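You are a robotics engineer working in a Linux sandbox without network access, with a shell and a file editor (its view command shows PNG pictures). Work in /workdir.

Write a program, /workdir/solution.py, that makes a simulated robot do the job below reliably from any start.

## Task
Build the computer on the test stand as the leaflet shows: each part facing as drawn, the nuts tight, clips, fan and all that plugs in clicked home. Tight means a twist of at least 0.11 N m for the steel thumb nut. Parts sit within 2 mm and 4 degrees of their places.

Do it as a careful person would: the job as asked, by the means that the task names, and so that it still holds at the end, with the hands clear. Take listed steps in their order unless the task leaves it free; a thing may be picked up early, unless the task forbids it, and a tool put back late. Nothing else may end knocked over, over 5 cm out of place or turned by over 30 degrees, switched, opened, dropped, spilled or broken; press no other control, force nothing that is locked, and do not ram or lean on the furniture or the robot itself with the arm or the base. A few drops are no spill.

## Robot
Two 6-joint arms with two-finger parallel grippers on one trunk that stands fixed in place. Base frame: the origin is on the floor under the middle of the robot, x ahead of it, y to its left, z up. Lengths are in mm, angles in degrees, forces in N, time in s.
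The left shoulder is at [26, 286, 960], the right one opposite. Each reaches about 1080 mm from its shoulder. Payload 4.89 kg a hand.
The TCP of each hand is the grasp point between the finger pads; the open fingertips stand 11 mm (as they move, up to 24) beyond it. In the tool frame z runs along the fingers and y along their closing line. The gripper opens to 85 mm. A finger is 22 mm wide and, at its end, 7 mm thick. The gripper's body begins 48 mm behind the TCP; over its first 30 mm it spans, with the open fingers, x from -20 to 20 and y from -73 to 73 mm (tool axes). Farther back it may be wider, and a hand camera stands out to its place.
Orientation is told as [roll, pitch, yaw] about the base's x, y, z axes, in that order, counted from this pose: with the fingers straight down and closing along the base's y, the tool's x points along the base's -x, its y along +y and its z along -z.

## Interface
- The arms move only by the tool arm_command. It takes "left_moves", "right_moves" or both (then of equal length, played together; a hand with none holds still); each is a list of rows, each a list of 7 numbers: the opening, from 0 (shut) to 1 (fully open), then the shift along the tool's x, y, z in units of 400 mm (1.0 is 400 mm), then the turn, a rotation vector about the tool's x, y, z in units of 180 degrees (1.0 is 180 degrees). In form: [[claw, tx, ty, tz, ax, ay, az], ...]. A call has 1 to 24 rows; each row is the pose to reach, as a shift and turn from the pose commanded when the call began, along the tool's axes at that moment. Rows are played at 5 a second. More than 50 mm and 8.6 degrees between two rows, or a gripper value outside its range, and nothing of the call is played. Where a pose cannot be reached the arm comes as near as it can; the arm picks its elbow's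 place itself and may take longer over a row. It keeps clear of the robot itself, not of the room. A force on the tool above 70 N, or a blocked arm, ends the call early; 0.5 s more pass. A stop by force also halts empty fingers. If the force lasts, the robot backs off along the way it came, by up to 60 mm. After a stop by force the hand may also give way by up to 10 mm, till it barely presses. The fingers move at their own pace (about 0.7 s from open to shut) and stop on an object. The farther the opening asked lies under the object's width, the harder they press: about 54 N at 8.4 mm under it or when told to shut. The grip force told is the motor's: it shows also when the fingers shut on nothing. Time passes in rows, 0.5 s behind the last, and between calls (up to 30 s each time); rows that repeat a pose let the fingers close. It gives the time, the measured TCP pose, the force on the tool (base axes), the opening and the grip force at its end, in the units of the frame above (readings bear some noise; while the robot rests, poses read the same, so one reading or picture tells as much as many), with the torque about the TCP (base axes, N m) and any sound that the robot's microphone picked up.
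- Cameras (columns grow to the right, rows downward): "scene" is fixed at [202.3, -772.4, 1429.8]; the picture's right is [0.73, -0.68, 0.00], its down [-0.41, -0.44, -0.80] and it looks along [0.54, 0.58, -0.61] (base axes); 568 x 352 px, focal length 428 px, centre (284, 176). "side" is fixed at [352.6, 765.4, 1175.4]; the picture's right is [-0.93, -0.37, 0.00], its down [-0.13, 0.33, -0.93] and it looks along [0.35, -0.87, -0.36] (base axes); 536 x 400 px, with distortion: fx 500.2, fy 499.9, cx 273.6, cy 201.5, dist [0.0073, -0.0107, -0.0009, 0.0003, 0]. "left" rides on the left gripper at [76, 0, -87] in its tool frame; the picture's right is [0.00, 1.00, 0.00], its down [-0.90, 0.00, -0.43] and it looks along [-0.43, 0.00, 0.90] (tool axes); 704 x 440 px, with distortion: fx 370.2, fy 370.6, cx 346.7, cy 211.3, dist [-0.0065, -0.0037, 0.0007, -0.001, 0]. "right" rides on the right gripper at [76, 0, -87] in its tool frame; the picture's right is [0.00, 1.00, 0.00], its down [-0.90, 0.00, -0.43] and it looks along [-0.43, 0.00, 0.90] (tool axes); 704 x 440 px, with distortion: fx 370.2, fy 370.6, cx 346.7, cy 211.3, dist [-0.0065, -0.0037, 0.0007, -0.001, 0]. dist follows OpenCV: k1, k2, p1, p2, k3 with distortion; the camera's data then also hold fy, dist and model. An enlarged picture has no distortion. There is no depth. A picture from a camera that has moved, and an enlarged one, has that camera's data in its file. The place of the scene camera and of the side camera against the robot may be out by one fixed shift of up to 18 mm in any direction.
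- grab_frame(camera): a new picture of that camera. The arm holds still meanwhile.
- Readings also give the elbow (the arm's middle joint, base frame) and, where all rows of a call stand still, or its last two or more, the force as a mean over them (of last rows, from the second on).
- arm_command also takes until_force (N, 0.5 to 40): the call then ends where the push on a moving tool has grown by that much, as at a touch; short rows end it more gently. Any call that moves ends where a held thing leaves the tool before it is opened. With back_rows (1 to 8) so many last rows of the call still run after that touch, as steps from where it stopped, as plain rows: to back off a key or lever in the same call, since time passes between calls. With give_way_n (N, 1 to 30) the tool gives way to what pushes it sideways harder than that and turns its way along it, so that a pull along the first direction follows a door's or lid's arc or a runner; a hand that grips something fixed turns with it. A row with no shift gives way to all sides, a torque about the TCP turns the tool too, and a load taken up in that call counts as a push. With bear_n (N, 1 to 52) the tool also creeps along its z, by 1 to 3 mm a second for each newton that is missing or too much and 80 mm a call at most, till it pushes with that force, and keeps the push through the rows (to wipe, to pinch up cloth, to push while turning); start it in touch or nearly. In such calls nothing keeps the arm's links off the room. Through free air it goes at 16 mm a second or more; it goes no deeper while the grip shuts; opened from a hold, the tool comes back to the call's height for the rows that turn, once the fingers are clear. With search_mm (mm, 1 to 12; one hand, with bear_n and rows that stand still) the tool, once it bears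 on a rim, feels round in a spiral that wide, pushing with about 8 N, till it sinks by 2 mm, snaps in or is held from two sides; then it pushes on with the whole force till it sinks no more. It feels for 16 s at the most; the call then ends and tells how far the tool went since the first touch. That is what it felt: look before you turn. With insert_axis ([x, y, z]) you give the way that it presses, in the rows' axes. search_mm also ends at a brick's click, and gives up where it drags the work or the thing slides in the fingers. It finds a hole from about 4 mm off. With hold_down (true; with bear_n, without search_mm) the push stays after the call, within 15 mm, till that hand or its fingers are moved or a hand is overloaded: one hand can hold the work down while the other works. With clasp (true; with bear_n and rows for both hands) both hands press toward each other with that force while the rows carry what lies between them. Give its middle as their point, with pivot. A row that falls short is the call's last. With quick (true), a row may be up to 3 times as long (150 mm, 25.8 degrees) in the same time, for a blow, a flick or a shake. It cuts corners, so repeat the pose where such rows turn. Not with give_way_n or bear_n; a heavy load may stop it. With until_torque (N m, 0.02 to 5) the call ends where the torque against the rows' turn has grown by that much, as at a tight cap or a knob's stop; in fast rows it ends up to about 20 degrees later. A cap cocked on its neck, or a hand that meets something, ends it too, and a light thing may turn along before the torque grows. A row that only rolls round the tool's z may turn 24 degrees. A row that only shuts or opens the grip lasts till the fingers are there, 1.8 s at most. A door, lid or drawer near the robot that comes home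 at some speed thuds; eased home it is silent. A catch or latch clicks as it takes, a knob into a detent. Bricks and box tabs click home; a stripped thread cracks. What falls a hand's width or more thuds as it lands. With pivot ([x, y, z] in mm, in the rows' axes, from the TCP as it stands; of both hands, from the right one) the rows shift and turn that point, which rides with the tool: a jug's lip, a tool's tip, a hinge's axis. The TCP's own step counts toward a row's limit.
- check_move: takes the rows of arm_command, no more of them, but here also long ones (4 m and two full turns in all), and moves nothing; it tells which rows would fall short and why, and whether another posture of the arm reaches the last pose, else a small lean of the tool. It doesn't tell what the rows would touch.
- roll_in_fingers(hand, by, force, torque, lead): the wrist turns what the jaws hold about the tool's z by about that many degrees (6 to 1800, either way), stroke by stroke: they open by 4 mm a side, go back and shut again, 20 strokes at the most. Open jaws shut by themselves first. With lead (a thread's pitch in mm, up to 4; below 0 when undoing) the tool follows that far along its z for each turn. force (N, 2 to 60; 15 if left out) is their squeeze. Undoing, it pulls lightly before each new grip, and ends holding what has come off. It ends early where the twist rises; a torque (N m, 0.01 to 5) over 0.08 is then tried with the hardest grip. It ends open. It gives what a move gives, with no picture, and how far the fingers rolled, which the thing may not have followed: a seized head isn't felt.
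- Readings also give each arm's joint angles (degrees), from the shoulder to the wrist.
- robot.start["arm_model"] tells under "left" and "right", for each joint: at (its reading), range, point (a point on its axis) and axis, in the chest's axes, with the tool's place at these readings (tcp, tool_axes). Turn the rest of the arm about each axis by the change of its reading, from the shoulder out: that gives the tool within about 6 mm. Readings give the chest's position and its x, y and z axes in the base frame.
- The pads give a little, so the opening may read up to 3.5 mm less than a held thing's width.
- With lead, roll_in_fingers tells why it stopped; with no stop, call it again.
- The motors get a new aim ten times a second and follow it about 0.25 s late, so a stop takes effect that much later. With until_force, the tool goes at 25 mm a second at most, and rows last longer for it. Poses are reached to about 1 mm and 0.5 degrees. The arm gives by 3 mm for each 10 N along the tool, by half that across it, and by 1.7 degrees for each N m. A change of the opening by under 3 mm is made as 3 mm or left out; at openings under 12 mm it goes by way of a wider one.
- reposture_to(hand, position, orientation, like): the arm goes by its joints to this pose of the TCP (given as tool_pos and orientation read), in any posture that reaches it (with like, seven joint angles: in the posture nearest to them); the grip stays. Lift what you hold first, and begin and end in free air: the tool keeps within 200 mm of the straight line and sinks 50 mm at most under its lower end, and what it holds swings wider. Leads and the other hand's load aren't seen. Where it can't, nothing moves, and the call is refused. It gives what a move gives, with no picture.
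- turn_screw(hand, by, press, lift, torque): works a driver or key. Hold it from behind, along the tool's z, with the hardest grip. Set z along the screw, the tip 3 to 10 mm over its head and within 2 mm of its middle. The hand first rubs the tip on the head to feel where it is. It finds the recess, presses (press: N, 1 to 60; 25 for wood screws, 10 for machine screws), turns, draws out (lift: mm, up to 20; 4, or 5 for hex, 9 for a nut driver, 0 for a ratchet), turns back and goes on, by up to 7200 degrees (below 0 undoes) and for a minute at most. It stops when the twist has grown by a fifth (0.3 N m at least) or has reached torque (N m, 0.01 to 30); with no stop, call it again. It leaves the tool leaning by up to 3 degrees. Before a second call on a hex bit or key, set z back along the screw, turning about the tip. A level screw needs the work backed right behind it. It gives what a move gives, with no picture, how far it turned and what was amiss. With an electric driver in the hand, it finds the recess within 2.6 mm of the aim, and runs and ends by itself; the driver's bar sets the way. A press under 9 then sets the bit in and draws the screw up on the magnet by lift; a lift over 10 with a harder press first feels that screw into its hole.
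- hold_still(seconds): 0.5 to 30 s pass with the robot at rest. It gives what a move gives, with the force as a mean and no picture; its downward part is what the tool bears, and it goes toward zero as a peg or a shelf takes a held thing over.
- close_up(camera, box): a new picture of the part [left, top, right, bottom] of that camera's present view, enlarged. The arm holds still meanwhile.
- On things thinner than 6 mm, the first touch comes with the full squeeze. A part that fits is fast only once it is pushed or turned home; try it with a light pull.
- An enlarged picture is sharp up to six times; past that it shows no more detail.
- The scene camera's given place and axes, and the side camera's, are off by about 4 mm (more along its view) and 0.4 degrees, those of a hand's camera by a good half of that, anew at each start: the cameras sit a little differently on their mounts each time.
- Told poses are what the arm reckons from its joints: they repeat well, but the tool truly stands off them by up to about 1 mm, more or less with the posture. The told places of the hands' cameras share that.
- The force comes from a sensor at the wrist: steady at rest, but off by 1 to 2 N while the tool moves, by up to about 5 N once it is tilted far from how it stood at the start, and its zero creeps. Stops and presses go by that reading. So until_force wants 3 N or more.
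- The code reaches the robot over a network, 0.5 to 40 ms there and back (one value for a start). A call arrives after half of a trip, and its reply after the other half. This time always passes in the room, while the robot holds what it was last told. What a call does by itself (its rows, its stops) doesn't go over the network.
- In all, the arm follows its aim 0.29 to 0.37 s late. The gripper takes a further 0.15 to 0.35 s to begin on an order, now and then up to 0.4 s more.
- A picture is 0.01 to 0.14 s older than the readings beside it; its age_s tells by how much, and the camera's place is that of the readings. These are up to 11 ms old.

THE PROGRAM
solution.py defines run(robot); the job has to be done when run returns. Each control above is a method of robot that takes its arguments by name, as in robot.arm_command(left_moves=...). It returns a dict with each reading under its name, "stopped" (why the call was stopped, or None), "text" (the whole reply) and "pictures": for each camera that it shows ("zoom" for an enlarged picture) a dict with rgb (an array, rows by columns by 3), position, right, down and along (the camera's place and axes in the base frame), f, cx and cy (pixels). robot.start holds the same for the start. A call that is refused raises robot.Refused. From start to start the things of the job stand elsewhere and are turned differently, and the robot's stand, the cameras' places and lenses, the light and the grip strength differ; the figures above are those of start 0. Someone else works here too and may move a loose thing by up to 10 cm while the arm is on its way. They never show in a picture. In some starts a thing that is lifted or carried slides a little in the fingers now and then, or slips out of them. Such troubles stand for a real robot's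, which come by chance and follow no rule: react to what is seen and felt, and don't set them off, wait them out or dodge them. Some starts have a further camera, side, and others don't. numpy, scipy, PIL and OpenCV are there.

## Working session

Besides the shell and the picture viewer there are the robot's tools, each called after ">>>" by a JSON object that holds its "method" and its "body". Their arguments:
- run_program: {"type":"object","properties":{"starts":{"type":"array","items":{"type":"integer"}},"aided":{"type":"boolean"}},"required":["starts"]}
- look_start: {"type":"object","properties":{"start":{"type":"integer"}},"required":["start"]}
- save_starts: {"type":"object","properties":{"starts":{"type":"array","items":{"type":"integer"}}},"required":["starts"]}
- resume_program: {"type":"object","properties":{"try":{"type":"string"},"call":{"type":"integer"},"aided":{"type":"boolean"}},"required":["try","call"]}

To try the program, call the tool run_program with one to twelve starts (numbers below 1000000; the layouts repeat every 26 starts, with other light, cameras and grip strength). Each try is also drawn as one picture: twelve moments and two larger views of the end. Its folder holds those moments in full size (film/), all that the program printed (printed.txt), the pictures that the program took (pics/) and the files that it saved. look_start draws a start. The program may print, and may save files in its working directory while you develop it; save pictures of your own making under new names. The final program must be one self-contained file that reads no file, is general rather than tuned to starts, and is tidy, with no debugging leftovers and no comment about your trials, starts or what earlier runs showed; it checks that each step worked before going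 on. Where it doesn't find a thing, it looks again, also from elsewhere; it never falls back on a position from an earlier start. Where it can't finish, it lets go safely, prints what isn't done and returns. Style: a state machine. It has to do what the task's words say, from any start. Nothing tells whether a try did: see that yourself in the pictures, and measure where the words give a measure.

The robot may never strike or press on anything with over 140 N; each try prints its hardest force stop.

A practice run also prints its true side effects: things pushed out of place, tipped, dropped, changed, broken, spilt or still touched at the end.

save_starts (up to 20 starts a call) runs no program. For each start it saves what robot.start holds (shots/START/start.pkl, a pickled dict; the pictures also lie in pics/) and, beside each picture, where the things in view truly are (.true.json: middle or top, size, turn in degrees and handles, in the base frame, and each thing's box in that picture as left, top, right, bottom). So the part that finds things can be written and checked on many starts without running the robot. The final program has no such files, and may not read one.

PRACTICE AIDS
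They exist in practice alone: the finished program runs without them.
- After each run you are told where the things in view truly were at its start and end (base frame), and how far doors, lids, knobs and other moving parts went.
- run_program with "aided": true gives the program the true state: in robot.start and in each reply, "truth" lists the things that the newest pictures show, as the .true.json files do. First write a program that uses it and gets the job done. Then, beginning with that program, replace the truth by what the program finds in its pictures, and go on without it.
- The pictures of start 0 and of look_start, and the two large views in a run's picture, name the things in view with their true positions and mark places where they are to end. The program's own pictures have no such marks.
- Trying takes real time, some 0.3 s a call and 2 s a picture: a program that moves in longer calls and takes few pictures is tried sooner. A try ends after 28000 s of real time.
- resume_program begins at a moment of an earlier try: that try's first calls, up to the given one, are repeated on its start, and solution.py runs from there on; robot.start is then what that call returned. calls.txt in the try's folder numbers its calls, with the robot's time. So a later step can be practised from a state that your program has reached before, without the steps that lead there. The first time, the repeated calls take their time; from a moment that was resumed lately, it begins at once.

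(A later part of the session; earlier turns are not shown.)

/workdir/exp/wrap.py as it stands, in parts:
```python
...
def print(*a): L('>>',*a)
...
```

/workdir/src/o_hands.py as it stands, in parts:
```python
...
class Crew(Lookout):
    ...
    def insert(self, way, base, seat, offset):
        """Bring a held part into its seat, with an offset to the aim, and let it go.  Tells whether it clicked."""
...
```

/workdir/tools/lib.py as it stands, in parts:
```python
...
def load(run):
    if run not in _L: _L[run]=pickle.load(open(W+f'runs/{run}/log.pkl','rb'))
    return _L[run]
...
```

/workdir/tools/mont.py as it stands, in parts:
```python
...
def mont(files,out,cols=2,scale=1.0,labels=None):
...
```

```bash
cd /workdir && sed -n 1,100p runs/025_start0/printed.txt | cut -c1-170 | grep -v "bear [0-9] " | head -100
```

```text
stick located [ 692.6  -297.32  740.  ] [  0.43   0.6  -85.48] [0.68, 0.53]
resync (2.29530297809794, 0.2855329680411807)
  near 0.94 [-0.45 -0.22  0.38 -0.44  0.16 -0.15]
  [244] grip pos [ 691.5 -298.1  766.7] F [ 0.1 -0.5 -0.1] T [ 0.05 -0.02  0.  ] op 21.9 53.8 
  [245] lifted pos [ 691.3 -297.9  774.9] F [ 0.3 -0.4 -1.2] T [0.08 0.03 0.01] op 21.9 54.1 
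  part 0.71 [ 0.31 -0.62  0.2 ] [-0.09 -0.06 -0.17] [0.06 0.2  0.33 0.28 0.66 0.08] 
  board 0.6 [-0.77  0.12  0.1  -0.44  0.1   0.16] [0.07 0.08 0.13 0.16 0.15 0.09]
    exact [-1.38 -0.32 -1.17] [-0.23 -0.11  0.43]
    exact [-0.78  0.48 -0.57] [ 0.16  0.19 -0.08]
    exact [ 0.02  0.18 -0.57] [-0.13 -0.11 -0.07]
== saved stickhover call 253
  [254] push 6 at [0.69 0.21 2.13] F [ 0.1 -1.   0.7] T [ 0.09 -0.04  0.  ] stopped in row 4 (right hand): 
  [256] bear 16 at [0.54 0.7  1.73] F [-1.9 -4.5 15.4] T [0.16 0.1  0.01] dt 1.7 
  [257] bear 25 at [0.89 0.7  0.73] F [-5.4 -5.  24.6] T [ 0.    0.17 -0.02] dt 1.6 heard: snap
  [258] bear 35 at [0.93 0.65 0.63] F [-8.6 -6.  35.1] T [-0.06  0.26 -0.01] dt 1.6 
  [259] bear 45 at [ 0.63  0.39 -1.67] F [-10.5  -6.8  42.3] T [-0.09  0.37 -0.03] dt 1.6 
  [260] bear 52 at [ 0.28  0.54 -3.67] F [-13.9  -8.1  51.8] T [-0.05  0.42 -0.01] dt 1.6 
   unloaded [-5.4 -5.2 24.2]
  [262] pull pos [862.  -79.6 784.3] F [-5.5 -5.1 22.6] T [ 0.06  0.07 -0.04] op 21.9 53.3 
  seated stick [-40.14  -2.     1.79] [-0.12  0.19  0.  ] [0.72 0.6 ]
== saved stick call 266
resync (13.81810406676686, 0.608276177911312)
cooler located [ 685.1  -167.18  740.09] [ 0.02 -0.11 89.38] [0.87]
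  near 0.59 [ 0.48 -0.03 -0.19  0.18  0.2  -0.  ]
  [277] grip pos [ 685.8 -168.3  773.7] F [ 0.5 -0.2 -0.7] T [ 0.06 -0.02  0.01] op 58.1 53.2 
  [278] lifted pos [ 685.4 -168.1  781. ] F [ 0.3 -0.5 -2.3] T [ 0.1   0.01 -0.01] op 58.1 53.2 
  part 0.55 [-0.77 -0.05  0.17] [0.08 0.11 0.49] [0.14 0.17 0.18 0.19 0.34 0.26] 
  board 0.5 [ 0.08  0.09 -0.07 -0.04  0.27  0.06] [0.15 0.12 0.25 0.27 0.29 0.12]
    exact [ 0.16 -0.43 -0.42] [-0.16 -0.03  0.19]
== saved coolerhover call 284
  [285] push 6 at [-0.33  0.12  0.28] F [ 0.4 -0.8  0.3] T [0.05 0.06 0.01] stopped in row 8 (right hand): 
   unloaded [ 0.1 -1.4  1.7]
  [288] pull pos [912.6 -97.8 803.2] F [ 0.3 -0.3  1.6] T [-0.04  0.    0.  ] op 58.1 53.1 
  seated cooler [-22.25  48.09   8.95] [   0.05    0.09 -179.92] [0.54 0.47]
== saved cooler call 292
resync (1.7146428199481487, 0.14142134726121763)
fan located [ 676.11 -453.41  740.66] [ 0.24  0.07 29.76] [0.7]
  near 0.64 [-0.27 -0.28 -0.69 -0.3  -0.38  0.  ]
  [303] grip pos [ 676.1 -453.2  763.1] F [ 0.5 -0.2 -0.4] T [0.06 0.04 0.02] op 50.0 53.5 
  [304] lifted pos [ 676.3 -453.   770.7] F [ 0.4  0.  -1.2] T [0.   0.01 0.  ] op 50.0 53.5 
  part 0.45 [ 0.46 -0.62  0.09] [0.06 0.11 0.31] [0.16 0.06 0.21 0.34 0.27 0.22] 
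  board 0.74 [-0.24 -0.36 -0.45 -0.03  0.27  0.2 ] [0.2  0.22 0.2  0.26 0.27 0.14]
    exact [ 0.09  0.38 -0.14] [-0.14 -0.29  0.15]
== saved fanhover call 310
  [311] push 6 at [ 0.03 -0.11  2.06] F [ 0.7 -0.4  0.7] T [0.05 0.08 0.  ] stopped in row 4 (right hand): 
  [313] bear 16 at [ 0.33 -0.79  1.86] F [-1.8 -1.2 16.6] T [ 0.04  0.2  -0.01] dt 1.6 
  [314] bear 25 at [ 0.12 -0.57  0.96] F [-3.9 -2.  23.7] T [-0.01  0.19 -0.02] dt 1.6 heard: snap
  [315] bear 35 at [ 0.12 -0.55  0.86] F [-4.9 -2.  34.2] T [-0.04  0.35 -0.02] dt 1.6 
  [316] bear 45 at [ 0.12 -0.59  0.87] F [-7.7 -2.9 46.1] T [-0.05  0.44 -0.02] dt 1.7 
  [317] bear 52 at [ 0.12 -1.01  0.67] F [-10.6  -3.8  52.7] T [-0.08  0.32 -0.03] dt 1.6 
   unloaded [-3.6 -3.2 26.2]
  [319] pull pos [912.4 -97.7 824.4] F [-3.2 -3.2 24.6] T [-0.01  0.1   0.  ] op 50.0 53.8 
  seated fan [-22.82  48.84  40.88] [   0.14    0.23 -179.88] [0.48 0.37]
== saved fan call 323
resync (16.801190434013733, 0.49999963446103035)
resync (2.234514519392576, 0.32239860460891423)
memory located [ 889.8  -452.46  747.62] [ -0.17  -0.11 -89.96] [0.57]
  near 0.98 [-0.   -0.59  0.62 -0.09 -0.18  0.06]
  [335] grip pos [ 890.9 -453.3  789.8] F [ 0.4 -0.4  0. ] T [0.1  0.11 0.03] op 6.5 52.3 
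  [336] lifted pos [ 890.8 -453.2  797.1] F [ 0.6 -0.2 -1.9] T [0.06 0.04 0.  ] op 6.5 52.7 
  part 0.74 [ 0.14 -1.12  2.06] [-0.9   0.46  0.41] [0.57 0.22 0.93 0.83 1.4  0.07] 
  board 0.78 [-0.24 -0.51  0.51 -0.07  0.1   0.14] [0.13 0.07 0.24 0.22 0.28 0.11]
    exact [-0.31 -0.63 -1.19] [-0.25 -0.36  0.24]
    exact [ 0.19  0.17 -0.49] [ 0.14 -0.06 -0.25]
== saved memoryhover call 343
  [344] push 6 at [-0.53  0.01 16.81] F [-1.  -0.2  0.3] T [0.04 0.08 0.  ] stopped in row 3 (right hand): 
  [346] bear 16 at [-0.44 -0.68  8.72] F [-7.9 -1.4 10.5] T [0.02 0.07 0.03] dt 1.6 
  [347] bear 25 at [-0.43 -0.86  7.43] F [-9.2 -2.2 24.3] T [0.01 0.75 0.12] dt 1.6 
  [348] bear 35 at [-0.54 -0.5   2.22] F [-14.1  -2.1  27.6] T [0.13 0.22 0.04] dt 1.6 heard: snap
  [349] bear 45 at [-0.54 -0.43  2.11] F [-19.2  -3.3  44.4] T [0.09 0.34 0.05] dt 1.7 
  [350] bear 52 at [-0.54 -0.36  2.01] F [-20.3  -3.4  50.2] T [0.02 0.84 0.04] dt 1.6 
   unloaded [-15.4  -2.1  22.4]
  [352] pull pos [ 877.5 -171.4  802.2] F [-15.3  -2.1  20.9] T [ 0.12 -0.25  0.04] op 6.5 53.2 
  seated memory [52.04 11.73  2.56] [ 0.03 -1.01 -0.06] [0.69 0.6 ]
== saved memory call 356
resync (13.445073447177542, 0.14142134725606334)
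resync (1.544474388213819, 0.3165033587891904)
cell located [ 798.96 -352.14  748.8 ] [  1.19   0.41 -89.73] [0.85]
  near 0.62 [-0.36 -0.07  0.05 -0.06  0.32  0.06]
  [368] grip pos [ 798.1 -352.3  786. ] F [ 0.5 -0.8 -0.3] T [0.13 0.04 0.02] op 4.9 51.2 
  [369] lifted pos [ 798.1 -352.2  793.5] F [ 0.7 -0.4 -0.6] T [ 0.1   0.05 -0.01] op 4.9 51.2 
  part 0.53 [0.67 0.12 0.31] [ 0.61 -0.1  -0.1 ] [0.08 0.72 1.23 0.64 0.25 0.52] 
  board 0.62 [-0.61 -0.22  0.48 -0.43  0.14  0.15] [0.07 0.15 0.28 0.25 0.23 0.11]
    exact [-0.39  0.2   0.4 ] [-0.21  0.22 -0.03]
== saved cellhover call 375
  [376] push 6 at [ 0.24 -0.16  3.01] F [ 1.4 -0.6  1.2] T [0.08 0.09 0.01] stopped in row 5 (right hand): 
  [378] bear 16 at [0.37 0.73 1.6 ] F [-2.8 -4.1 17.2] T [0.02 0.12 0.02] dt 1.6 heard: snap
  [379] bear 25 at [0.37 0.73 1.6 ] F [-5.  -4.5 24.8] T [-0.04  0.2   0.02] dt 1.7 
  [380] bear 35 at [0.31 0.69 1.6 ] F [-6. -4. 34.] T [0.03 0.28 0.03] dt 1.6 
  [381] bear 45 at [0.37 0.85 1.5 ] F [-9.  -4.6 43.9] T [-0.03  0.34  0.02] dt 1.6 
  [382] bear 52 at [0.44 0.92 1.5 ] F [-11.5  -5.1  53.8] T [-0.12  0.44  0.03] dt 1.6 
   unloaded [-2.7 -2.5 22.2]
  [384] pull pos [ 781.9 -147.4  798.9] F [-1.3 -2.3 18.5] T [0.03 0.09 0.03] op 4.9 51.7 
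  seated cell [ 27.51 -83.02   1.36] [0.02 0.66 0.03] [0.27 0.53]
== saved cell call 388
```

```bash
cd /workdir && export OMP_NUM_THREADS=1 && cat > tools/pic.py <<'E'
"""pics(run,a,b): list of (call,rgb) close-ups"""
import pickle,cv2,glob,sys,numpy as np
def pics(run,a,b):
    f=open(f'/workdir/runs/{run}/replies.pkl','rb'); out=[]
    try:
        while 1:
            n,name,r=pickle.load(f)
            if a<=n<=b and name=='close_up': out.append((n,cv2.imdecode(r['pictures']['zoom']['rgb'],1)[:,:,::-1].copy()))
    except EOFError: pass
    return out
def lift(im,g=0.65): return (255*(im/255.)**g).astype(np.uint8)
if __name__=='__main__':
    sys.path.insert(0,'/workdir/tools'); from mont import mont
    P=pics(sys.argv[1],int(sys.argv[2]),int(sys.argv[3])); print([(n,p.shape) for n,p in P])
    mont([lift(p) for n,p in P],'/workdir/v/a.png',int(sys.argv[4]) if len(sys.argv)>4 else 2,float(sys.argv[5]) if len(sys.argv)>5 else 1,[str(n) for n,p in P])
E
cat tools/mont.py; python - <<'E'
import sys; sys.path.insert(0,'tools'); from pic import *
P=pics('030_start0',825,890); print([n for n,p in P])
ims=[]
for n,p in P:
    if n in(857,869,881,845,831,856,868,880): pass
P2=[p for n,p in P][1::2]
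from mont import mont
mont([lift(p) for p in P2[:4]],'v/a.png',2,1)
E
```

```text
import sys,cv2,numpy as np
def mont(files,out,cols=2,scale=1.0,labels=None):
    ims=[cv2.imread(f) if isinstance(f,str) else f for f in files]
    h=max(i.shape[0] for i in ims); w=max(i.shape[1] for i in ims)
    rows=(len(ims)+cols-1)//cols
    M=np.zeros((rows*h,cols*w,3),np.uint8)
    for k,i in enumerate(ims):
        i=i.copy()
        lab=labels[k] if labels else (files[k] if isinstance(files[k],str) else str(k))
        cv2.putText(i,lab[-40:],(3,14),0,0.5,(0,255,255),1)
        M[k//cols*h:k//cols*h+i.shape[0],k%cols*w:k%cols*w+i.shape[1]]=i
    if scale!=1: M=cv2.resize(M,None,fx=scale,fy=scale,interpolation=cv2.INTER_AREA if scale<1 else cv2.INTER_CUBIC)
    cv2.imwrite(out,M)
if __name__=='__main__':
    mont(sys.argv[4:],sys.argv[1],int(sys.argv[2]),float(sys.argv[3]))
[827, 830, 841, 844, 853, 856, 865, 868, 877, 880]
```

View /workdir/v/a.png

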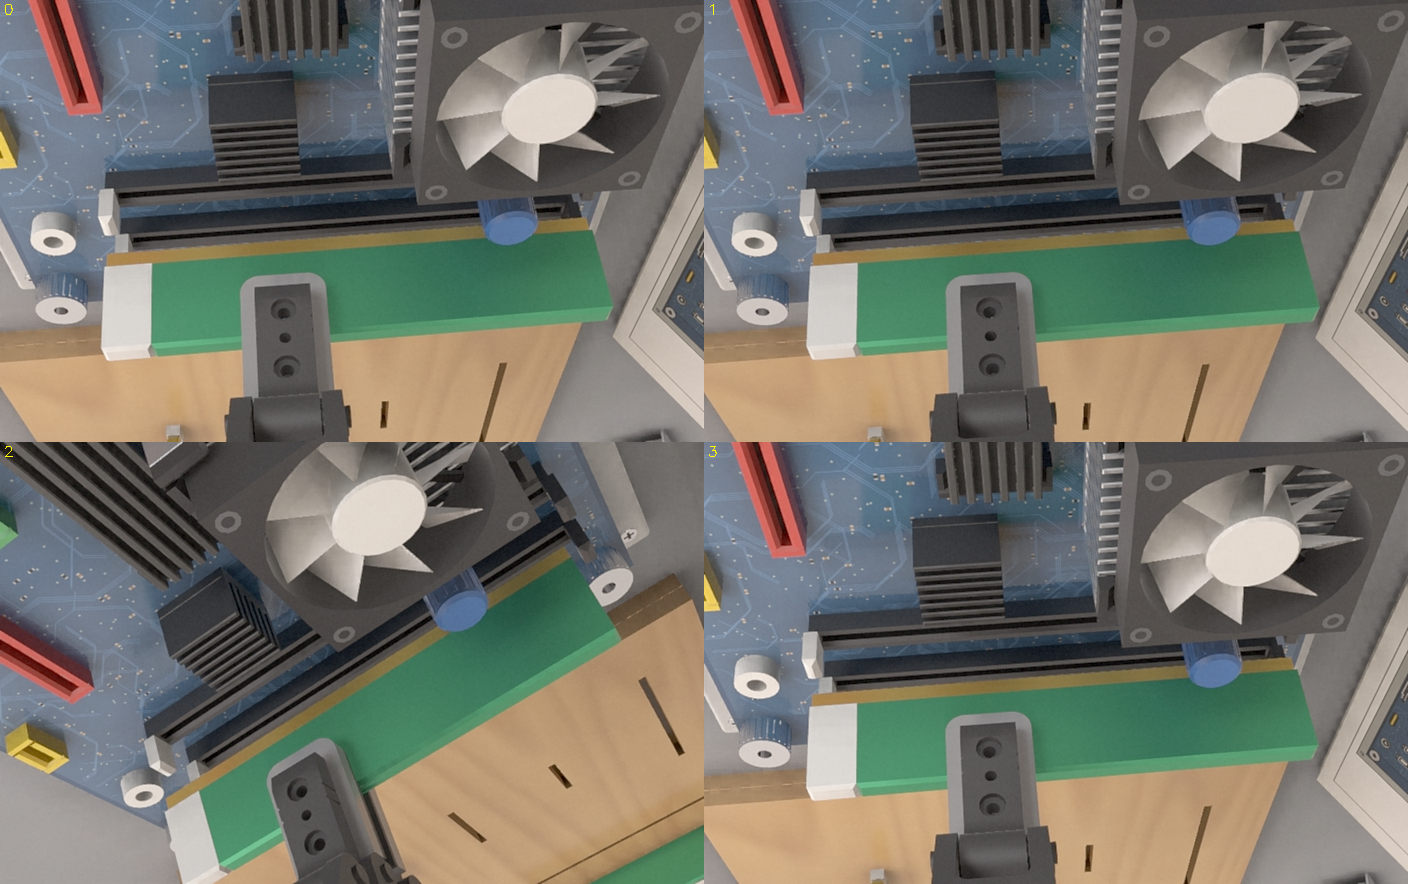

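```bash
cd /workdir && lg(){ awk -v a=$2 -v b=$3 '{n=substr($1,2)+0; if(n>=a&&n<=b)print}' runs/$1/log.txt | cut -c1-${4:-150}; }; lg 030_start2 160 232 | grep -v "RECOVER\|CARRY"; lg 030_start2 277 300| grep -v "RECOVER\|CARRY"; lg 030_start2 300 532
```

```text
[163]   relocate thumb nut True 0.44 [-205.3 -151.7   11.5][ -2.5   1.5 -60.2] moved [-0.2 -0.1 -1.8] err 
[163]   way_to_seat l12/t3/w16 in part [-0.   0.  28.5][180.   0.   0.] 0.3s
[163] PICK thumb nut step 1 t=332 cpu=30 
[165]   pregrasp [0.1 1.3 1.1] open 30.0
[166]   settle [-0.5 -0.2  0.3] [-0.1  0.1 -0.2]
[167]   feel {'until_force': 6} False [-0.1  0.   0. ] F [ 0.6  0.  -0.6]
[168]   grips True 15.9 16.0
[169]   grips True 15.9 16.0
[169] INSERT thumb nut step 1 t=346 cpu=30 l3/t0/w16 in part [-0.   0.  28.5][180.   0.   0.]
[175]   register [-1.8  0.4  0.7] [0.  0.  0.1]
[175]   register [-0.7  0.4  0.3] [0.1 0.  0. ]
[175]   held 2 0.37 change in tool [-1.5  0.3  1.8] [-1.5 -0.5 -0.1]
[176]   settle [-0.4  0.  -0.2] [-0.   0.2 -0. ]
[177]   feel {'until_force': 4.0} True [-0.3  0.1  7. ] F [0.7 0.  0.3]
[177]   touch at [-0.3  0.1  3. ] F [0.7 0.  0.3]
[178]     at [-0.4  0.   3. ] [-0.  -0.3 -0. ] F [-0.4  0.9  5. ]
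[179]     at [-0.5  0.1  3. ] [-0.  -0.3 -0. ] F [ 0.6  0.6 -0.2]
[179]   left 3.0 F [ 0.6  0.6 -0.2]
[179] >> insert: the thumb nut stands 3.0 mm over its seat
[180] INSERT thumb nut step 1 t=370 cpu=31 l3/t2/w16 in part [ 1.3 -0.5 30.2][-178.5   -0.5   -0.1]
[185]   register [-1.6  0.9  0.7] [-0.1  0.2  0.1]
[185]   register [-0.6  1.1 -0.2] [0.1 0.1 0.1]
[185]   held 2 0.50 change in tool [-0.1 -0.  -0.1] [ 0.1 -0.8  0.1]
[186]   settle [-0.   0.4 -0.2] [-0.1  0.1  0. ]
[187]   feel {'until_force': 4.0} True [0.5 0.3 6.9] F [ 0.  -0.3 -0.6]
[187]   touch at [0.5 0.3 2.9] F [ 0.  -0.3 -0.6]
[188]     at [0.6 0.3 2.9] [0.  0.1 0. ] F [-1.   0.8  4.6]
[189]     at [0.6 0.3 2.9] [-0.1  0.1  0. ] F [-0.1 -0.3 -0.7]
[189]   left 2.9 F [-0.1 -0.3 -0.7]
[189] >> insert: the thumb nut stands 2.9 mm over its seat
[190] INSERT thumb nut step 1 t=389 cpu=32 l3/t2/w16 in part [ 1.  -0.4 30.1][-178.6   -1.3   -0. ]
[195]   register [-2.   0.6  0.9] [0.  0.  0.1]
[195]   register [ 0.   0.7 -0.3] [0.1 0.1 0. ]
[195]   held 2 0.49 change in tool [0.1 0.  0.1] [-0.3  0.3  0.1]
[196]   settle [-0.4 -0.3 -0.3] [-0.2  0.1 -0.1]
[197]   feel {'until_force': 4.0} True [-0.2 -0.3  6.9] F [ 1.2 -0.4 -0.1]
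[197]   touch at [-0.2 -0.3  2.9] F [ 1.2 -0.4 -0.1]
[198]     at [ 0.5 -0.2  3.1] [-0.  -0.3  0.4] F [-0.1 -1.4  4.6]
[199]     at [0.3 1.  2.8] [ 0.2 -0.2  0.4] F [ 0.7 -0.7  0. ]
[199]   left 3.1 F [ 0.7 -0.7  0. ]
[199] >> insert: the thumb nut stands 3.1 mm over its seat
[200] INSERT thumb nut step 1 t=409 cpu=32 l3/t2/w16 in part [ 1.1 -0.6 30.2][-178.3   -0.9    0.1]
[205]   register [-1.9  0.4  0.7] [0.  0.  0.1]
[205]   register [ 0.1  0.6 -0. ] [0.1 0.2 0. ]
[205]   held 2 0.51 change in tool [ 0.1 -0.1 -0.2] [ 0.4 -0.2 -0.2]
[206]   settle [-0.2  0.7  0. ] [-0.2 -0.3 -0. ]
[207]   feel {'until_force': 4.0} True [-0.   0.6  7. ] F [ 1.   0.  -0.2]
[207]   touch at [-0.   0.6  3. ] F [ 1.   0.  -0.2]
[208]     at [0.3 0.5 3. ] [-0.3  0.2 -0. ] F [-0.5  0.5  4.4]
[209]     at [-0.6  0.3  3. ] [-0.2  0.2 -0. ] F [ 1.8  0.2 -1.4]
[209]   left 3.0 F [ 1.8  0.2 -1.4]
[209] >> insert: the thumb nut stands 3.0 mm over its seat
[210] INSERT thumb nut step 1 t=428 cpu=33 l3/t2/w16 in part [ 0.9 -0.4 30. ][-178.7   -1.1   -0.1]
[215]   register [-1.7  0.3  0.7] [0.  0.  0.1]
[215]   register [-0.1  0.8 -0.2] [0.1 0.2 0. ]
[215]   held 2 0.50 change in tool [ 0.   0.  -0.1] [-0.1  0.2 -0.1]
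[217]   settle [ 0.3  0.2 -0.3] [ 0.1 -0.1 -0. ]
[218]   feel {'until_force': 4.0} True [-0.3 -0.8  7.2] F [ 1.1  0.2 -1.1]
[218]   touch at [-0.3 -0.8  3.2] F [ 1.1  0.2 -1.1]
[219]     at [-0.1 -0.4  3.2] [-0.1  0.3 -0. ] F [ 0.  -2.6  3.8]
[220]     at [-0.1  0.9  3.2] [ 0.   0.4 -0. ] F [ 1.  -0.6 -1.7]
[220]   left 3.2 F [ 1.  -0.6 -1.7]
[220] >> insert: the thumb nut stands 3.2 mm over its seat
[221] INSERT thumb nut step 1 t=448 cpu=33 l3/t2/w16 in part [ 0.9 -0.4 29.9][-178.6   -0.9   -0.1]
[226]   register [-1.7  0.7  0.6] [0.1 0.1 0.1]
[226]   register [-0.1  0.6 -0.2] [ 0.1  0.2 -0.1]
[226]   held 2 0.50 change in tool [-0.3  0.1  0.2] [-0.8 -0.5  0. ]
[228]   settle [-0.2  0.2 -0. ] [0.  0.1 0. ]
[229]   feel {'until_force': 4.0} True [-0.2  0.5  3.4] F [ 2.7 -0.7 -7.2]
[232] TIGHTEN thumb nut step 1 t=471 cpu=34 
[232]   strokes left 5.6 270 tilt 0
[232]   strokes right 5.5 270 tilt 0
[277]   grips True 15.9 16.0
[278]   grips True 15.9 16.0
[278] INSERT thumb nut step 2 t=607 cpu=35 l4/t20/w16 in part [-0.6  0.  30. ][180.  20. 180.]
[283]   register [-1.   1.2  0.7] [-0.   0.3 -0. ]
[283]   register [-0.4  1.1 -0.2] [-0.1 -0.3 -0.1]
[283]   held 2 0.54 change in tool [-1.   0.   1.3] [-0.3 -0.2 -0.1]
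[284]   settle [ 0.2 -0.5  0.4] [-0.1  0.1  0. ]
[285]   feel {'until_force': 4.0} True [ 0.4 -0.1  6.4] F [ 0.2  0.3 -1.9]
[285]   touch at [ 0.4 -0.1  2.4] F [ 0.2  0.3 -1.9]
[286]     at [0.4 0.  2.3] [-0.   0.1 -0. ] F [-0.1  0.2  1. ]
[287]     at [-0.3  0.3  2. ] [-0.   0.1 -0. ] F [ 1.4  0.4 -2.9]
[287]   left 2.3 F [ 1.4  0.4 -2.9]
[287] >> insert: the thumb nut stands 2.3 mm over its seat
[288] INSERT thumb nut step 2 t=628 cpu=36 l4/t20/w16 in part [-1.8  0.1 30.9][-179.8   19.8  179.9]
[293]   register [-1.1  1.2  0.7] [-0.   0.2 -0. ]
[293]   register [-0.2  1.   0.1] [-0.1 -0.3 -0.1]
[293]   held 2 0.53 change in tool [-0.2  0.1  0.2] [-0.5 -0.3  0.1]
[295]   settle [ 0.4  0.  -0.2] [ 0.2  0.1 -0.1]
[296]   feel {'until_force': 4.0} True [0.3 0.5 3.4] F [ 0.7  0.1 -1.3]
[299] TIGHTEN thumb nut step 2 t=650 cpu=36 
[299]   strokes left 20.3 30 tilt 20
[299]   strokes right inf 30 tilt 0
[301]   register [-0.9  1.4  0.4] [-0.   0.1  0.1]
[302]   settle [ 0.3 -0.2 -0.1] [-0.1  0.2  0.1]
[303]   feel {'until_force': 6} False [ 0.4 -0.1 -0. ] F [ 0.5  0.  -1.6]
[443]   stroke 70 {'until_torque': 0.12} True short 29 op 15.6
[445]   stroke 1 {'until_torque': 0.3} False short 0 op 14.8
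[509] >> tighten: the nut does not get tight
[509] RECOVER thumb nut step 2 t=1241 cpu=37 
[511] CHECK thumb nut step 2 t=1246 cpu=37 
[519]   register [-0.7  1.4 -0.1] [-0.  -0.1  0. ]
[519]   register [-0.1  0.8 -0.2] [ 0.1 -0.2 -0.1]
[519]   seat error [ 0.9 -0.1  1.5]
[519] TIGHTEN thumb nut step 2 t=1266 cpu=38 
[519]   strokes left 20.3 30 tilt 20
[519]   strokes right inf 30 tilt 0
[524]   register [-0.9  1.1  0.8] [-0.   0.1  0.1]
[525]   settle [-0.1 -0.  -0.7] [0.2 0.2 0.1]
[526]   feel {'until_force': 6} False [ 0.2 -0.2 -0.8] F [ 0.7  0.3 -1.1]
[528]   stroke 32 {'until_torque': 0.12} True short 24 op 15.9
[530]   stroke 1 {'until_torque': 0.3} True short 6 op 15.6
[532] Traceback (most recent call last):
```

```bash
cd /workdir && ls runs/030_start2/o | sed -n 1,40p | tr '\n' ' '; python tools/mont.py v/a.png 1 1 runs/030_start2/o/0175*held* runs/030_start2/o/0215*held* 
```

```text
0085_01_loc_diagnostic_card.jpg 0085_02_loc_memory_module.jpg 0089_03_loc_memory_module.jpg 0093_04_loc_coin_cell.jpg 0097_05_loc_thumb_nut.jpg 0101_06_loc_graphics_card.jpg 0103_07_pre_graphics_card.jpg 0117_08_loc_thumb_nut.jpg 0120_09_pre_thumb_nut.jpg 0136_10_loc_mainboard.jpg 0136_11_loc_thumb_nut.jpg 0138_12_pre_mainboard.jpg 0149_13_held_mainboard.jpg 0155_14_seat_mainboard.jpg 0159_15_search.jpg 0163_16_loc_thumb_nut.jpg 0165_17_pre_thumb_nut.jpg 0175_18_held_thumb_nut.jpg 0185_19_held_thumb_nut.jpg 0195_20_held_thumb_nut.jpg 0205_21_held_thumb_nut.jpg 0215_22_held_thumb_nut.jpg 0226_23_held_thumb_nut.jpg 0262_24_seat_thumb_nut.jpg 0266_25_seat_thumb_nut.jpg 0272_26_loc_thumb_nut.jpg 0274_27_pre_thumb_nut.jpg 0283_28_held_thumb_nut.jpg 0293_29_held_thumb_nut.jpg 0519_30_seat_thumb_nut.jpg 
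```

View /workdir/v/a.png

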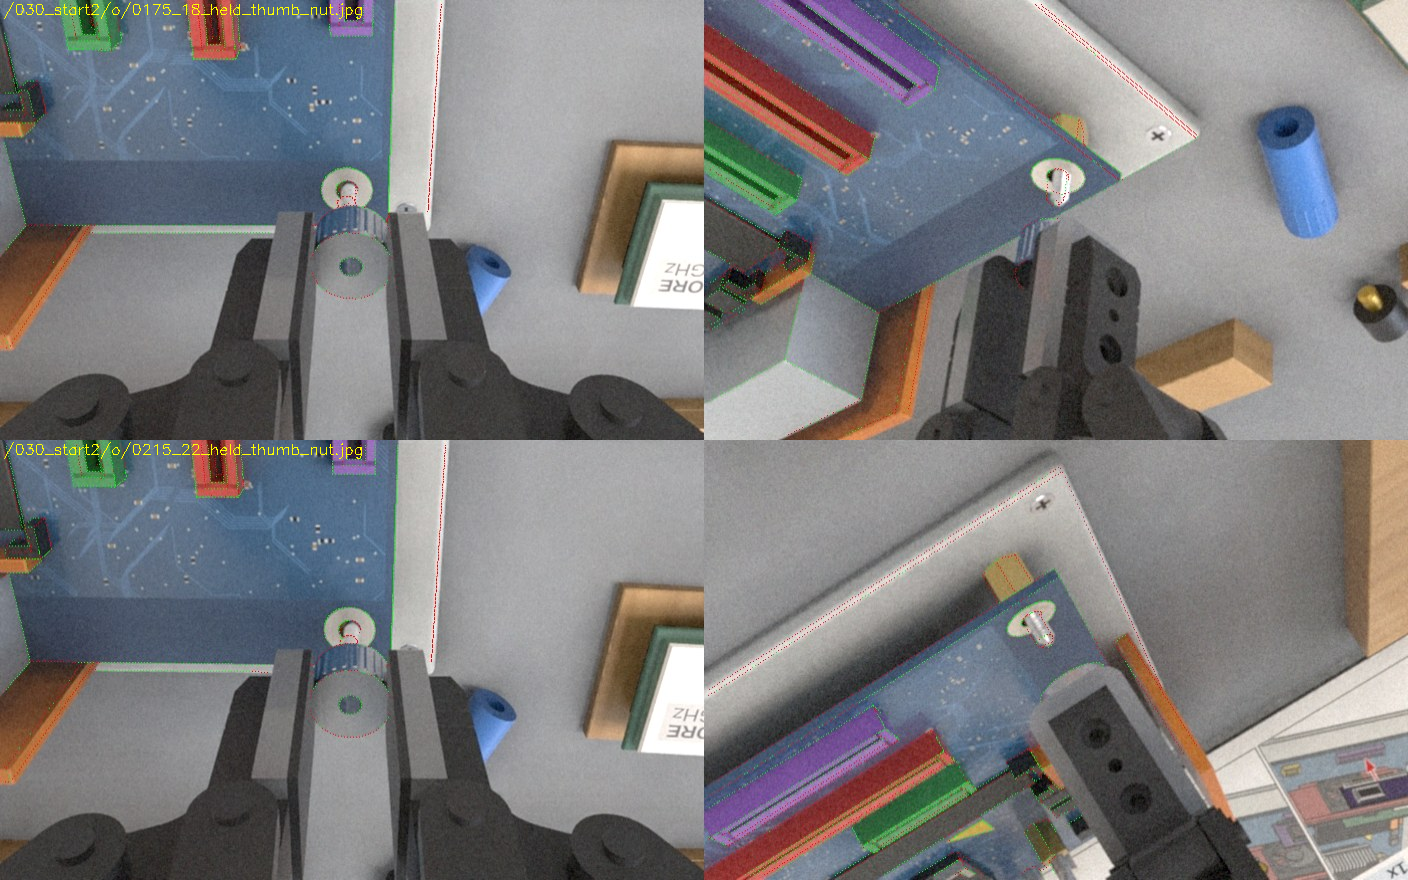

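```bash
cd /workdir && cat > tools/lg <<'E'
#!/bin/bash
awk -v a=$2 -v b=$3 '{n=substr($1,2)+0; if(n>=a&&n<=b)print}' /workdir/runs/$1/log.txt | grep -v "RECOVER\|CARRY\|  settle\|stops so far" | cut -c1-${4:-150}
E
chmod +x tools/lg; for s in 0 8 11 13; do echo == $s; grep -E "strokes? |seat error" runs/030_start$s/log.txt | cut -c1-80 | sed -e 's/until_torque//' | tr -s ' ' | tr '\n' ';' | sed -e 's/seat error/\n  SE/g' | cut -c1-330; echo; done
```

```text
== 0
[122] 
  SE [1.3 0.3 0.1];[150] strokes left 5.6 270 tilt 0;[150] strokes right 5.5 270 tilt 0;[173] stroke 9 {'': 0.12} True short 95 op 14.9;[175] stroke 1 {'': 0.3} True short 41 op 14.9;[178] 
  SE [0.3 1.7 0.7];[182] 
  SE [1. 0.1 0.8];[205] strokes left 20.3 30 tilt 20;[205] strokes right inf 30 tilt 0;[409] stroke 100 {'': 0.12} True short 24 op 14.9;[411] stroke 1 {'': 0.3} True short 18 op 14.9;[414] 
  SE [ 0.3 -0.5 0.7];[439] strokes left 10.0 90 tilt 20;[439] strokes right 5.4 270 tilt 0;[462] stroke 8 {'': 0.12} True short 1 op 14.9;[464] stroke 1 {'': 0.3} True short 42 op 14.9;[467] 
  SE [0.4 1.5 0.7];[471] 
  SE [1. 0.1 0.7];[496] strokes left inf 30 tilt 0;[496] strokes right 8.4 90 tilt 0;[551] stroke 25 {'': 0.12} True short 69 op 15.1;[553] stroke 1 {'': 0.3} True short 35 op 14.9;[556] 
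  SE [0.8 0.6 0.9];[582] 
  SE [0.4 0.1 1.6];[611] 
  SE [0.4 1.1 0.5];[627] 
  SE [ 0.3 -0.2 0.2];[653] 
  SE [ 0.5 -0.1 0.1];[685] 
  SE [0.3 1.9 0.3];[692] 
  SE [0.2 1.5 0.2];[706] 
  SE [0.2 0.2 0.3];[740] 
  SE [0.2 1.5 0.4];[744] 
  SE [0.2 1.6 0.3];[758] 
  SE [0.1 0.3 0.3];[787] 
  SE [0.4 1.1 0.4];[803] 
  SE [ 0.4 -0. 0.3];

== 8
[185] 
  SE [0.5 0.5 0.2];[211] strokes left 5.6 270 tilt 0;[211] strokes right 5.5 270 tilt 0;[234] stroke 8 {'': 0.12} True short 1 op 15.1;[236] stroke 1 {'': 0.3} True short 40 op 14.8;[239] 
  SE [0.5 0.2 1.4];[277] strokes left 20.3 30 tilt 20;[277] strokes right inf 30 tilt 0;[431] stroke 75 {'': 0.12} True short 17 op 14.8;[433] stroke 1 {'': 0.3} True short 2 op 14.8;[436] 
  SE [0. 0.7 0.3];[465] strokes left 10.0 90 tilt 20;[465] strokes right 5.4 270 tilt 0;[487] stroke 9 {'': 0.12} True short 100 op 15.1;[489] stroke 1 {'': 0.3} True short 40 op 14.8;[492] 
  SE [0.5 0.1 1.4];[551] strokes left inf 30 tilt 0;[551] strokes right 8.5 90 tilt 0;[605] stroke 25 {'': 0.12} True short 69 op 14.8;[607] stroke 1 {'': 0.3} True short 28 op 14.8;[610] 
  SE [ 0.5 -0.1 0.9];[631] 
  SE [0.5 0. 1.8];[659] 
  SE [ 0.3 -1. 0.2];[733] 
  SE [ 0.6 -0.5 0.3];[762] 
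  SE [0.4 1.6 0.5];[769] 
  SE [0.4 1.6 0.3];[786] 
  SE [0.1 0.4 0.3];[822] 
  SE [0.4 0.2 0.7];[851] 
  SE [0.4 0.1 0.3];

== 11
[176] 
  SE [0.4 0.2 0.5];[202] strokes left 5.6 270 tilt 0;[202] strokes right 5.5 270 tilt 0;[223] stroke 8 {'': 0.12} True short 8 op 14.8;[225] stroke 1 {'': 0.3} True short 48 op 15.6;[228] 
  SE [0.1 1. 1.2];[291] strokes left 20.3 30 tilt 20;[291] strokes right inf 30 tilt 0;[449] stroke 77 {'': 0.12} True short 20 op 14.8;[451] stroke 1 {'': 0.3} True short 9 op 14.8;[454] 
  SE [0.3 0.4 1.1];[479] strokes left 10.0 90 tilt 20;[479] strokes right 5.4 270 tilt 0;[501] stroke 9 {'': 0.12} True short 111 op 14.8;[503] stroke 1 {'': 0.3} True short 25 op 14.8;[506] 
  SE [0.7 0.4 1.1];[545] strokes left inf 30 tilt 0;[545] strokes right 8.4 90 tilt 0;[599] stroke 25 {'': 0.12} True short 61 op 15.2;[601] stroke 1 {'': 0.3} True short 50 op 15.6;[604] 
  SE [inf inf inf];[608] 
  SE [0.6 0.1 0.6];[633] 
  SE [0.3 0.1 1.7];[663] 
  SE [ 0.4 -1. 0.5];[699] 
  SE [0.3 0.2 0.4];[730] 
  SE [0.6 0.9 0.3];[749] 
  SE [0.2 0.5 0.3];[832] 
  SE [0.2 1.6 0.2];[836] 
  SE [0.3 1.8 0.2];[854] 
  SE [0.1 0.5 0.2];[882] 
  SE [0.2 1.3 0.2];[886] 
  SE [0.4 1.3 0.3];[900] 
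  SE [0.7 0.1 0.2];

== 13
[172] 
  SE [0.5 0.3 0.3];[197] strokes left 5.6 270 tilt 0;[197] strokes right 5.5 270 tilt 0;[222] stroke 9 {'': 0.12} True short 111 op 15.2;[224] stroke 1 {'': 0.3} True short 35 op 14.8;[227] 
  SE [inf inf inf];[231] 
  SE [0.9 0.1 0.3];[253] strokes left 20.5 30 tilt 20;[253] strokes right inf 30 tilt 0;[301] stroke 22 {'': 0.12} True short 21 op 16.0;[303] stroke 1 {'': 0.3} False short 0 op 16.0;[403] stroke 50 {'': 0.12} True short 5 op 14.8;[405] stroke 1 {'': 0.3} False short 0 op 14.8;[433] stroke 14 {'': 0.12} True short 27 op 16.0;[4
  SE [ 0.3 -0.5 0.9];[479] strokes left 10.0 90 tilt 20;[479] strokes right 5.4 270 tilt 0;[502] stroke 9 {'': 0.12} True short 1 op 14.8;[504] stroke 1 {'': 0.3} True short 33 op 14.8;[507] 
  SE [0.1 0.1 0.8];[533] strokes left inf 30 tilt 0;[533] strokes right 8.5 90 tilt 0;[588] stroke 25 {'': 0.12} True short 53 op 15.5;[590] stroke 1 {'': 0.3} True short 45 op 15.5;[593] 
  SE [0.3 0.4 1. ];[635] 
  SE [0.2 0.2 2.1];
```

```bash
cd /workdir && tools/lg 030_start8 660 735 120; tools/lg 030_start11 755 828 120
```

```text
[663]   relocate cooler True 0.71 [  14.5 -217.7    0.3][  -0.3    0.2 -124.4] moved [-0.6  0.6 -0.4] err 
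[663]   way_to_seat r8/t10/w58 in part [-1.8  0.  27.8][180. -10.   0.] 0.6s
[663] PICK cooler step 7 t=1611 cpu=44 
[665]   pregrasp [-0.2 -0.5 -0.7] open 72.1
[667]   feel {'until_force': 6} False [-0.1 -0.4  0.7] F [ 0.2 -0.7  0.1]
[668]   grips True 58.0 58.1
[669]   grips True 58.0 58.1
[669] INSERT cooler step 7 t=1624 cpu=45 r3/t10/w58 in part [-1.8  0.  27.8][180. -10.   0.]
[676]   register [ 1.2  0.5 -0.4] [-0.  -0.1  0.1]
[676]   register [ 0.4 -1.3  0.6] [-0.1 -0.  -0.2]
[676]   held 2 0.62 change in tool [-0.   0.3  0.4] [-0.1  0.2 -0.5]
[678]   feel {'until_force': 4.0} True [-0.1 -0.5 19.4] F [ 1.1 -0.5  0.9]
[678]   touch at [-0.1 -0.5 15.4] F [ 1.1 -0.5  0.9]
[679]     at [ 0.2 -0.3 15.1] [-0.6 -0.  -0.1] F [-0.4 -1.9  3.3]
[680]     at [ 0.1 -0.4 15.3] [-0.3 -0.  -0. ] F [ 0.5 -1.   0.6]
[680]   left 15.1 F [ 0.5 -1.   0.6]
[680] >> insert: the cooler stands 15.1 mm over its seat
[681] INSERT cooler step 7 t=1649 cpu=45 r3/t10/w58 in part [-1.8  0.2 28.2][-179.8   -9.8   -0.5]
[688]   register [ 1.   0.5 -0.4] [-0.  -0.1  0.1]
[688]   register [ 0.6 -1.4  0.8] [-0.1 -0.1 -0.2]
[688]   held 2 0.64 change in tool [-0.  -0.1  0.1] [ 0.2 -0.   0.2]
[690]   feel {'until_force': 4.0} True [ 0.7 -0.2 10.6] F [ 1.8 -0.7 -2.7]
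[690]   touch at [ 0.7 -0.2  6.6] F [ 1.8 -0.7 -2.7]
[691]     at [ 0.6 -0.3  5.3] [ 0.  -0.1  0.2] F [ 5.1 -0.3 -1.5]
[692]     at [0.7 0.1 3. ] [-0.1 -0.1  0.2] F [ 5.4 -0.1 -1.9]
[693]     at [0.7 0.1 3. ] [ 0.  -0.1  0.2] F [ 5.3 -0.1 -1.6]
[693]   left 3.0 F [ 5.3 -0.1 -1.6]
[693] >> insert: the cooler stands 3.0 mm over its seat
[694] INSERT cooler step 7 t=1672 cpu=46 r3/t10/w58 in part [-1.8  0.2 28.3][180.   -9.9  -0.3]
[701]   register [ 1.   0.4 -0.6] [-0.  -0.1  0.1]
[701]   register [ 0.5 -1.5  0.7] [-0.1  0.  -0.2]
[701]   held 2 0.63 change in tool [ 0.2  0.4 -0.1] [-0.7  0.  -0.5]
[704]   feel {'until_force': 4.0} True [ 0.6  0.4 19.2] F [ 1.5 -0.5 -0.7]
[704]   touch at [ 0.6  0.4 15.2] F [ 1.5 -0.5 -0.7]
[705]     at [-0.2  0.1 15.3] [-0.1 -0.4  0.1] F [2.8 0.2 3.4]
[706]     at [-0.2 -0.  15.4] [-0.  -0.2  0.2] F [ 1.3 -0.3  0.1]
[706]   left 15.3 F [ 1.3 -0.3  0.1]
[706] >> insert: the cooler stands 15.3 mm over its seat
[707] INSERT cooler step 7 t=1696 cpu=47 r3/t10/w58 in part [-1.9  0.3 28.1][-179.3   -9.8   -0.8]
[714]   register [ 0.9  0.4 -0.5] [-0.  -0.1  0.1]
[714]   register [ 0.4 -1.3  0.9] [-0.1  0.  -0.2]
[714]   held 2 0.61 change in tool [-0.1 -0.2  0.1] [ 0.3 -0.1  0.2]
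[716]   feel {'until_force': 4.0} True [ 0.  -0.  19.6] F [ 0.5 -1.  -1. ]
[716]   touch at [ 0.  -0.  15.6] F [ 0.5 -1.  -1. ]
[717]     at [ 0.6 -0.5 14.7] [-0.1 -0.4  0.4] F [ 2.6 -2.8  2.6]
[718]     at [ 0.9 -0.3 12.1] [-0.3 -0.4  0.4] F [ 4.2 -2.1 -0.3]
[719]     at [ 0.9 -0.3 12.1] [-0.3 -0.4  0.4] F [ 4.1 -2.2 -0.3]
[719]   left 12.1 F [ 4.1 -2.2 -0.3]
[719] >> insert: the cooler stands 12.1 mm over its seat
[720] INSERT cooler step 7 t=1719 cpu=47 r3/t10/w58 in part [-1.9  0.2 28.2][-179.6   -9.9   -0.6]
[727]   register [ 1.   0.3 -0.7] [ 0.  -0.1  0.1]
[727]   register [ 0.4 -1.3  1. ] [-0.1 -0.1 -0.2]
[727]   held 2 0.64 change in tool [-0.1 -0.3  0.1] [ 0.4 -0.1  0.4]
[729]   feel {'until_force': 4.0} True [0.7 0.3 4. ] F [ 0.4 -1.   0. ]
[732] CHECK cooler step 7 t=1743 cpu=48 
[733]   register [ 0.8  0.5 -0.3] [0.1 0.1 0. ]
[733]   seat error [ 0.6 -0.5  0.3]
[733] >> cooler fitted
[733] CHOOSE  step 8 t=1743 cpu=48 
[733] LOCATE cooler clip step 8 t=1743 cpu=48 
[755]   relocate cooler clip True 0.98 [-439.1 -193.4    5.7][-85.2 -84.4 -77.7] moved [-0.7 -0.1  0.8] err 
[755]   way_to_seat r23/t30/w13 in part [22.   0.  26.3][180.  60.   0.] 0.2s
[755] PICK cooler clip step 9 t=1786 cpu=50 
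[759]   pregrasp [-0.2 -1.7  0.1] open 27.0
[761]   feel {'until_force': 6} False [ 0.1 -0.7  0.5] F [-1.5  0.6  0.9]
[762]   grips True 12.8 13.0
[763]   grips True 12.8 13.0
[763] INSERT cooler clip step 9 t=1809 cpu=50 r9/t60/w13 in part [22.   0.  26.3][180.  60.   0.]
[771]   register [ 0.1  0.6 -0.1] [ 0.1  0.  -0. ]
[771]   register [-1.1 -0.5  0.3] [ 0.2  0.1 -0. ]
[771]   held 2 0.70 change in tool [1.3 0.3 1.1] [-0.1  0.3 -0.2]
[773]   feel {'until_force': 4.0} True [ 0.1  0.3 15.5] F [-1.   1.   0.3]
[773]   touch at [ 0.1  0.3 11.5] F [-1.   1.   0.3]
[774]     at [ 0.4  0.4 11.5] [-0.1  0.1 -0. ] F [-0.6  1.7  3.3]
[775]     at [ 0.3  0.1 11.7] [0. 0. 0.] F [-0.4  3.1  0.7]
[775]   left 11.5 F [-0.4  3.1  0.7]
[775] >> insert: the cooler clip stands 11.5 mm over its seat
[776] INSERT cooler clip step 9 t=1837 cpu=50 r9/t60/w13 in part [22.5  0.3 27.9][179.7  60.3  -0.5]
[783]   register [ 0.2  0.7 -0. ] [ 0.1  0.  -0. ]
[783]   register [-1.  -0.5  0.2] [ 0.2  0.1 -0.1]
[783]   held 2 0.71 change in tool [-0.5 -0.1  0.7] [ 0.5 -0.3 -0.8]
[785]   feel {'until_force': 4.0} True [ 0.3 -0.4 16.7] F [-2.4  0.2  1.9]
[785]   touch at [ 0.3 -0.4 12.7] F [-2.4  0.2  1.9]
[786]     at [ 1.3  0.6 11.9] [-0.2 -0.  -0.5] F [-0.8  0.4  2.4]
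[787]     at [ 1.2  0.6 11.9] [-0.3 -0.1 -0.5] F [0.4 0.1 3.9]
[788]     at [ 0.3  0.5 12.3] [ 0.1 -0.2 -0.3] F [0.9 2.1 1.1]
[788]   left 11.9 F [0.9 2.1 1.1]
[788] >> insert: the cooler clip stands 11.9 mm over its seat
[789] INSERT cooler clip step 9 t=1862 cpu=51 r9/t60/w13 in part [23.1  0.7 28. ][177.8  59.9  -2. ]
[796]   register [-0.   0.8 -0.2] [ 0.1  0.  -0. ]
[796]   register [-1.1 -0.4  0.5] [ 0.2  0.1 -0.1]
[796]   held 2 0.70 change in tool [ 0.3 -0.  -0.4] [ 0.  -0.1  0.4]
[798]   feel {'until_force': 4.0} True [-0.3  0.3 16.1] F [-2.   0.7  0.4]
[798]   touch at [-0.3  0.3 12.1] F [-2.   0.7  0.4]
[799]     at [ 0.2  0.2 12.3] [-0.   0.3  0.1] F [-2.2  0.8  4.6]
[800]     at [ 0.2  0.2 12.3] [-0.   0.3  0.1] F [-1.8  0.6  0.9]
[800]   left 12.3 F [-1.8  0.6  0.9]
[800] >> insert: the cooler clip stands 12.3 mm over its seat
[801] INSERT cooler clip step 9 t=1885 cpu=51 r9/t60/w13 in part [22.6  0.6 28. ][178.4  59.8  -1.3]
[808]   register [ 0.1  0.7 -0.1] [ 0.1  0.  -0. ]
[808]   register [-1.1 -0.4  0.4] [ 0.1  0.1 -0. ]
[808]   held 2 0.74 change in tool [ 0.3 -0.1 -0.4] [-0.1  0.2  0.1]
[810]   feel {'until_force': 4.0} True [-0.3 -0.5 16.4] F [-2.7  0.9  1.3]
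[810]   touch at [-0.3 -0.5 12.4] F [-2.7  0.9  1.3]
[811]     at [ 0.3  0.  11.7] [-0.3 -0.3 -0. ] F [-1.9 -1.5  3.4]
[812]     at [ 0.4 -0.1 11.7] [-0.3 -0.1  0. ] F [-1.   0.5  0.6]
[812]   left 11.7 F [-1.   0.5  0.6]
[812] >> insert: the cooler clip stands 11.7 mm over its seat
[813] INSERT cooler clip step 9 t=1908 cpu=52 r9/t60/w13 in part [22.2  0.4 28. ][178.7  60.1  -1.2]
[820]   register [ 0.1  0.7 -0.1] [ 0.1  0.  -0. ]
[820]   register [-1.2 -0.5  0.4] [ 0.2  0.1 -0. ]
[820]   held 2 0.70 change in tool [-0.4  0.   0.5] [ 0.4 -0.2 -0.2]
[822]   feel {'until_force': 4.0} True [-0.3  0.4 15. ] F [-1.3  0.9 -0.5]
[822]   touch at [-0.3  0.4 11. ] F [-1.3  0.9 -0.5]
[823]     at [-0.3  0.6  9.1] [-0.1 -0.   0.1] F [-1.9  1.1  0.1]
[824]     at [-0.3  0.6  7.2] [-0.1 -0.   0.1] F [-2.1  0.8 -0.4]
[825]     at [0.1 1.5 3.7] [-0.5  0.6 -0. ] F [-0.8  0.4 -0.4]
[826]     at [0.3 1.3 1.6] [-0.6  0.3  0.1] F [-1.7  0.4  3.8]
[827]     at [0.4 1.2 1.4] [-0.4  0.1  0.1] F [-2.2  0.2  8.8]
[828]     at [0.5 1.2 1.3] [-0.4 -0.   0.1] F [-4.5 -1.5 12.4]
```

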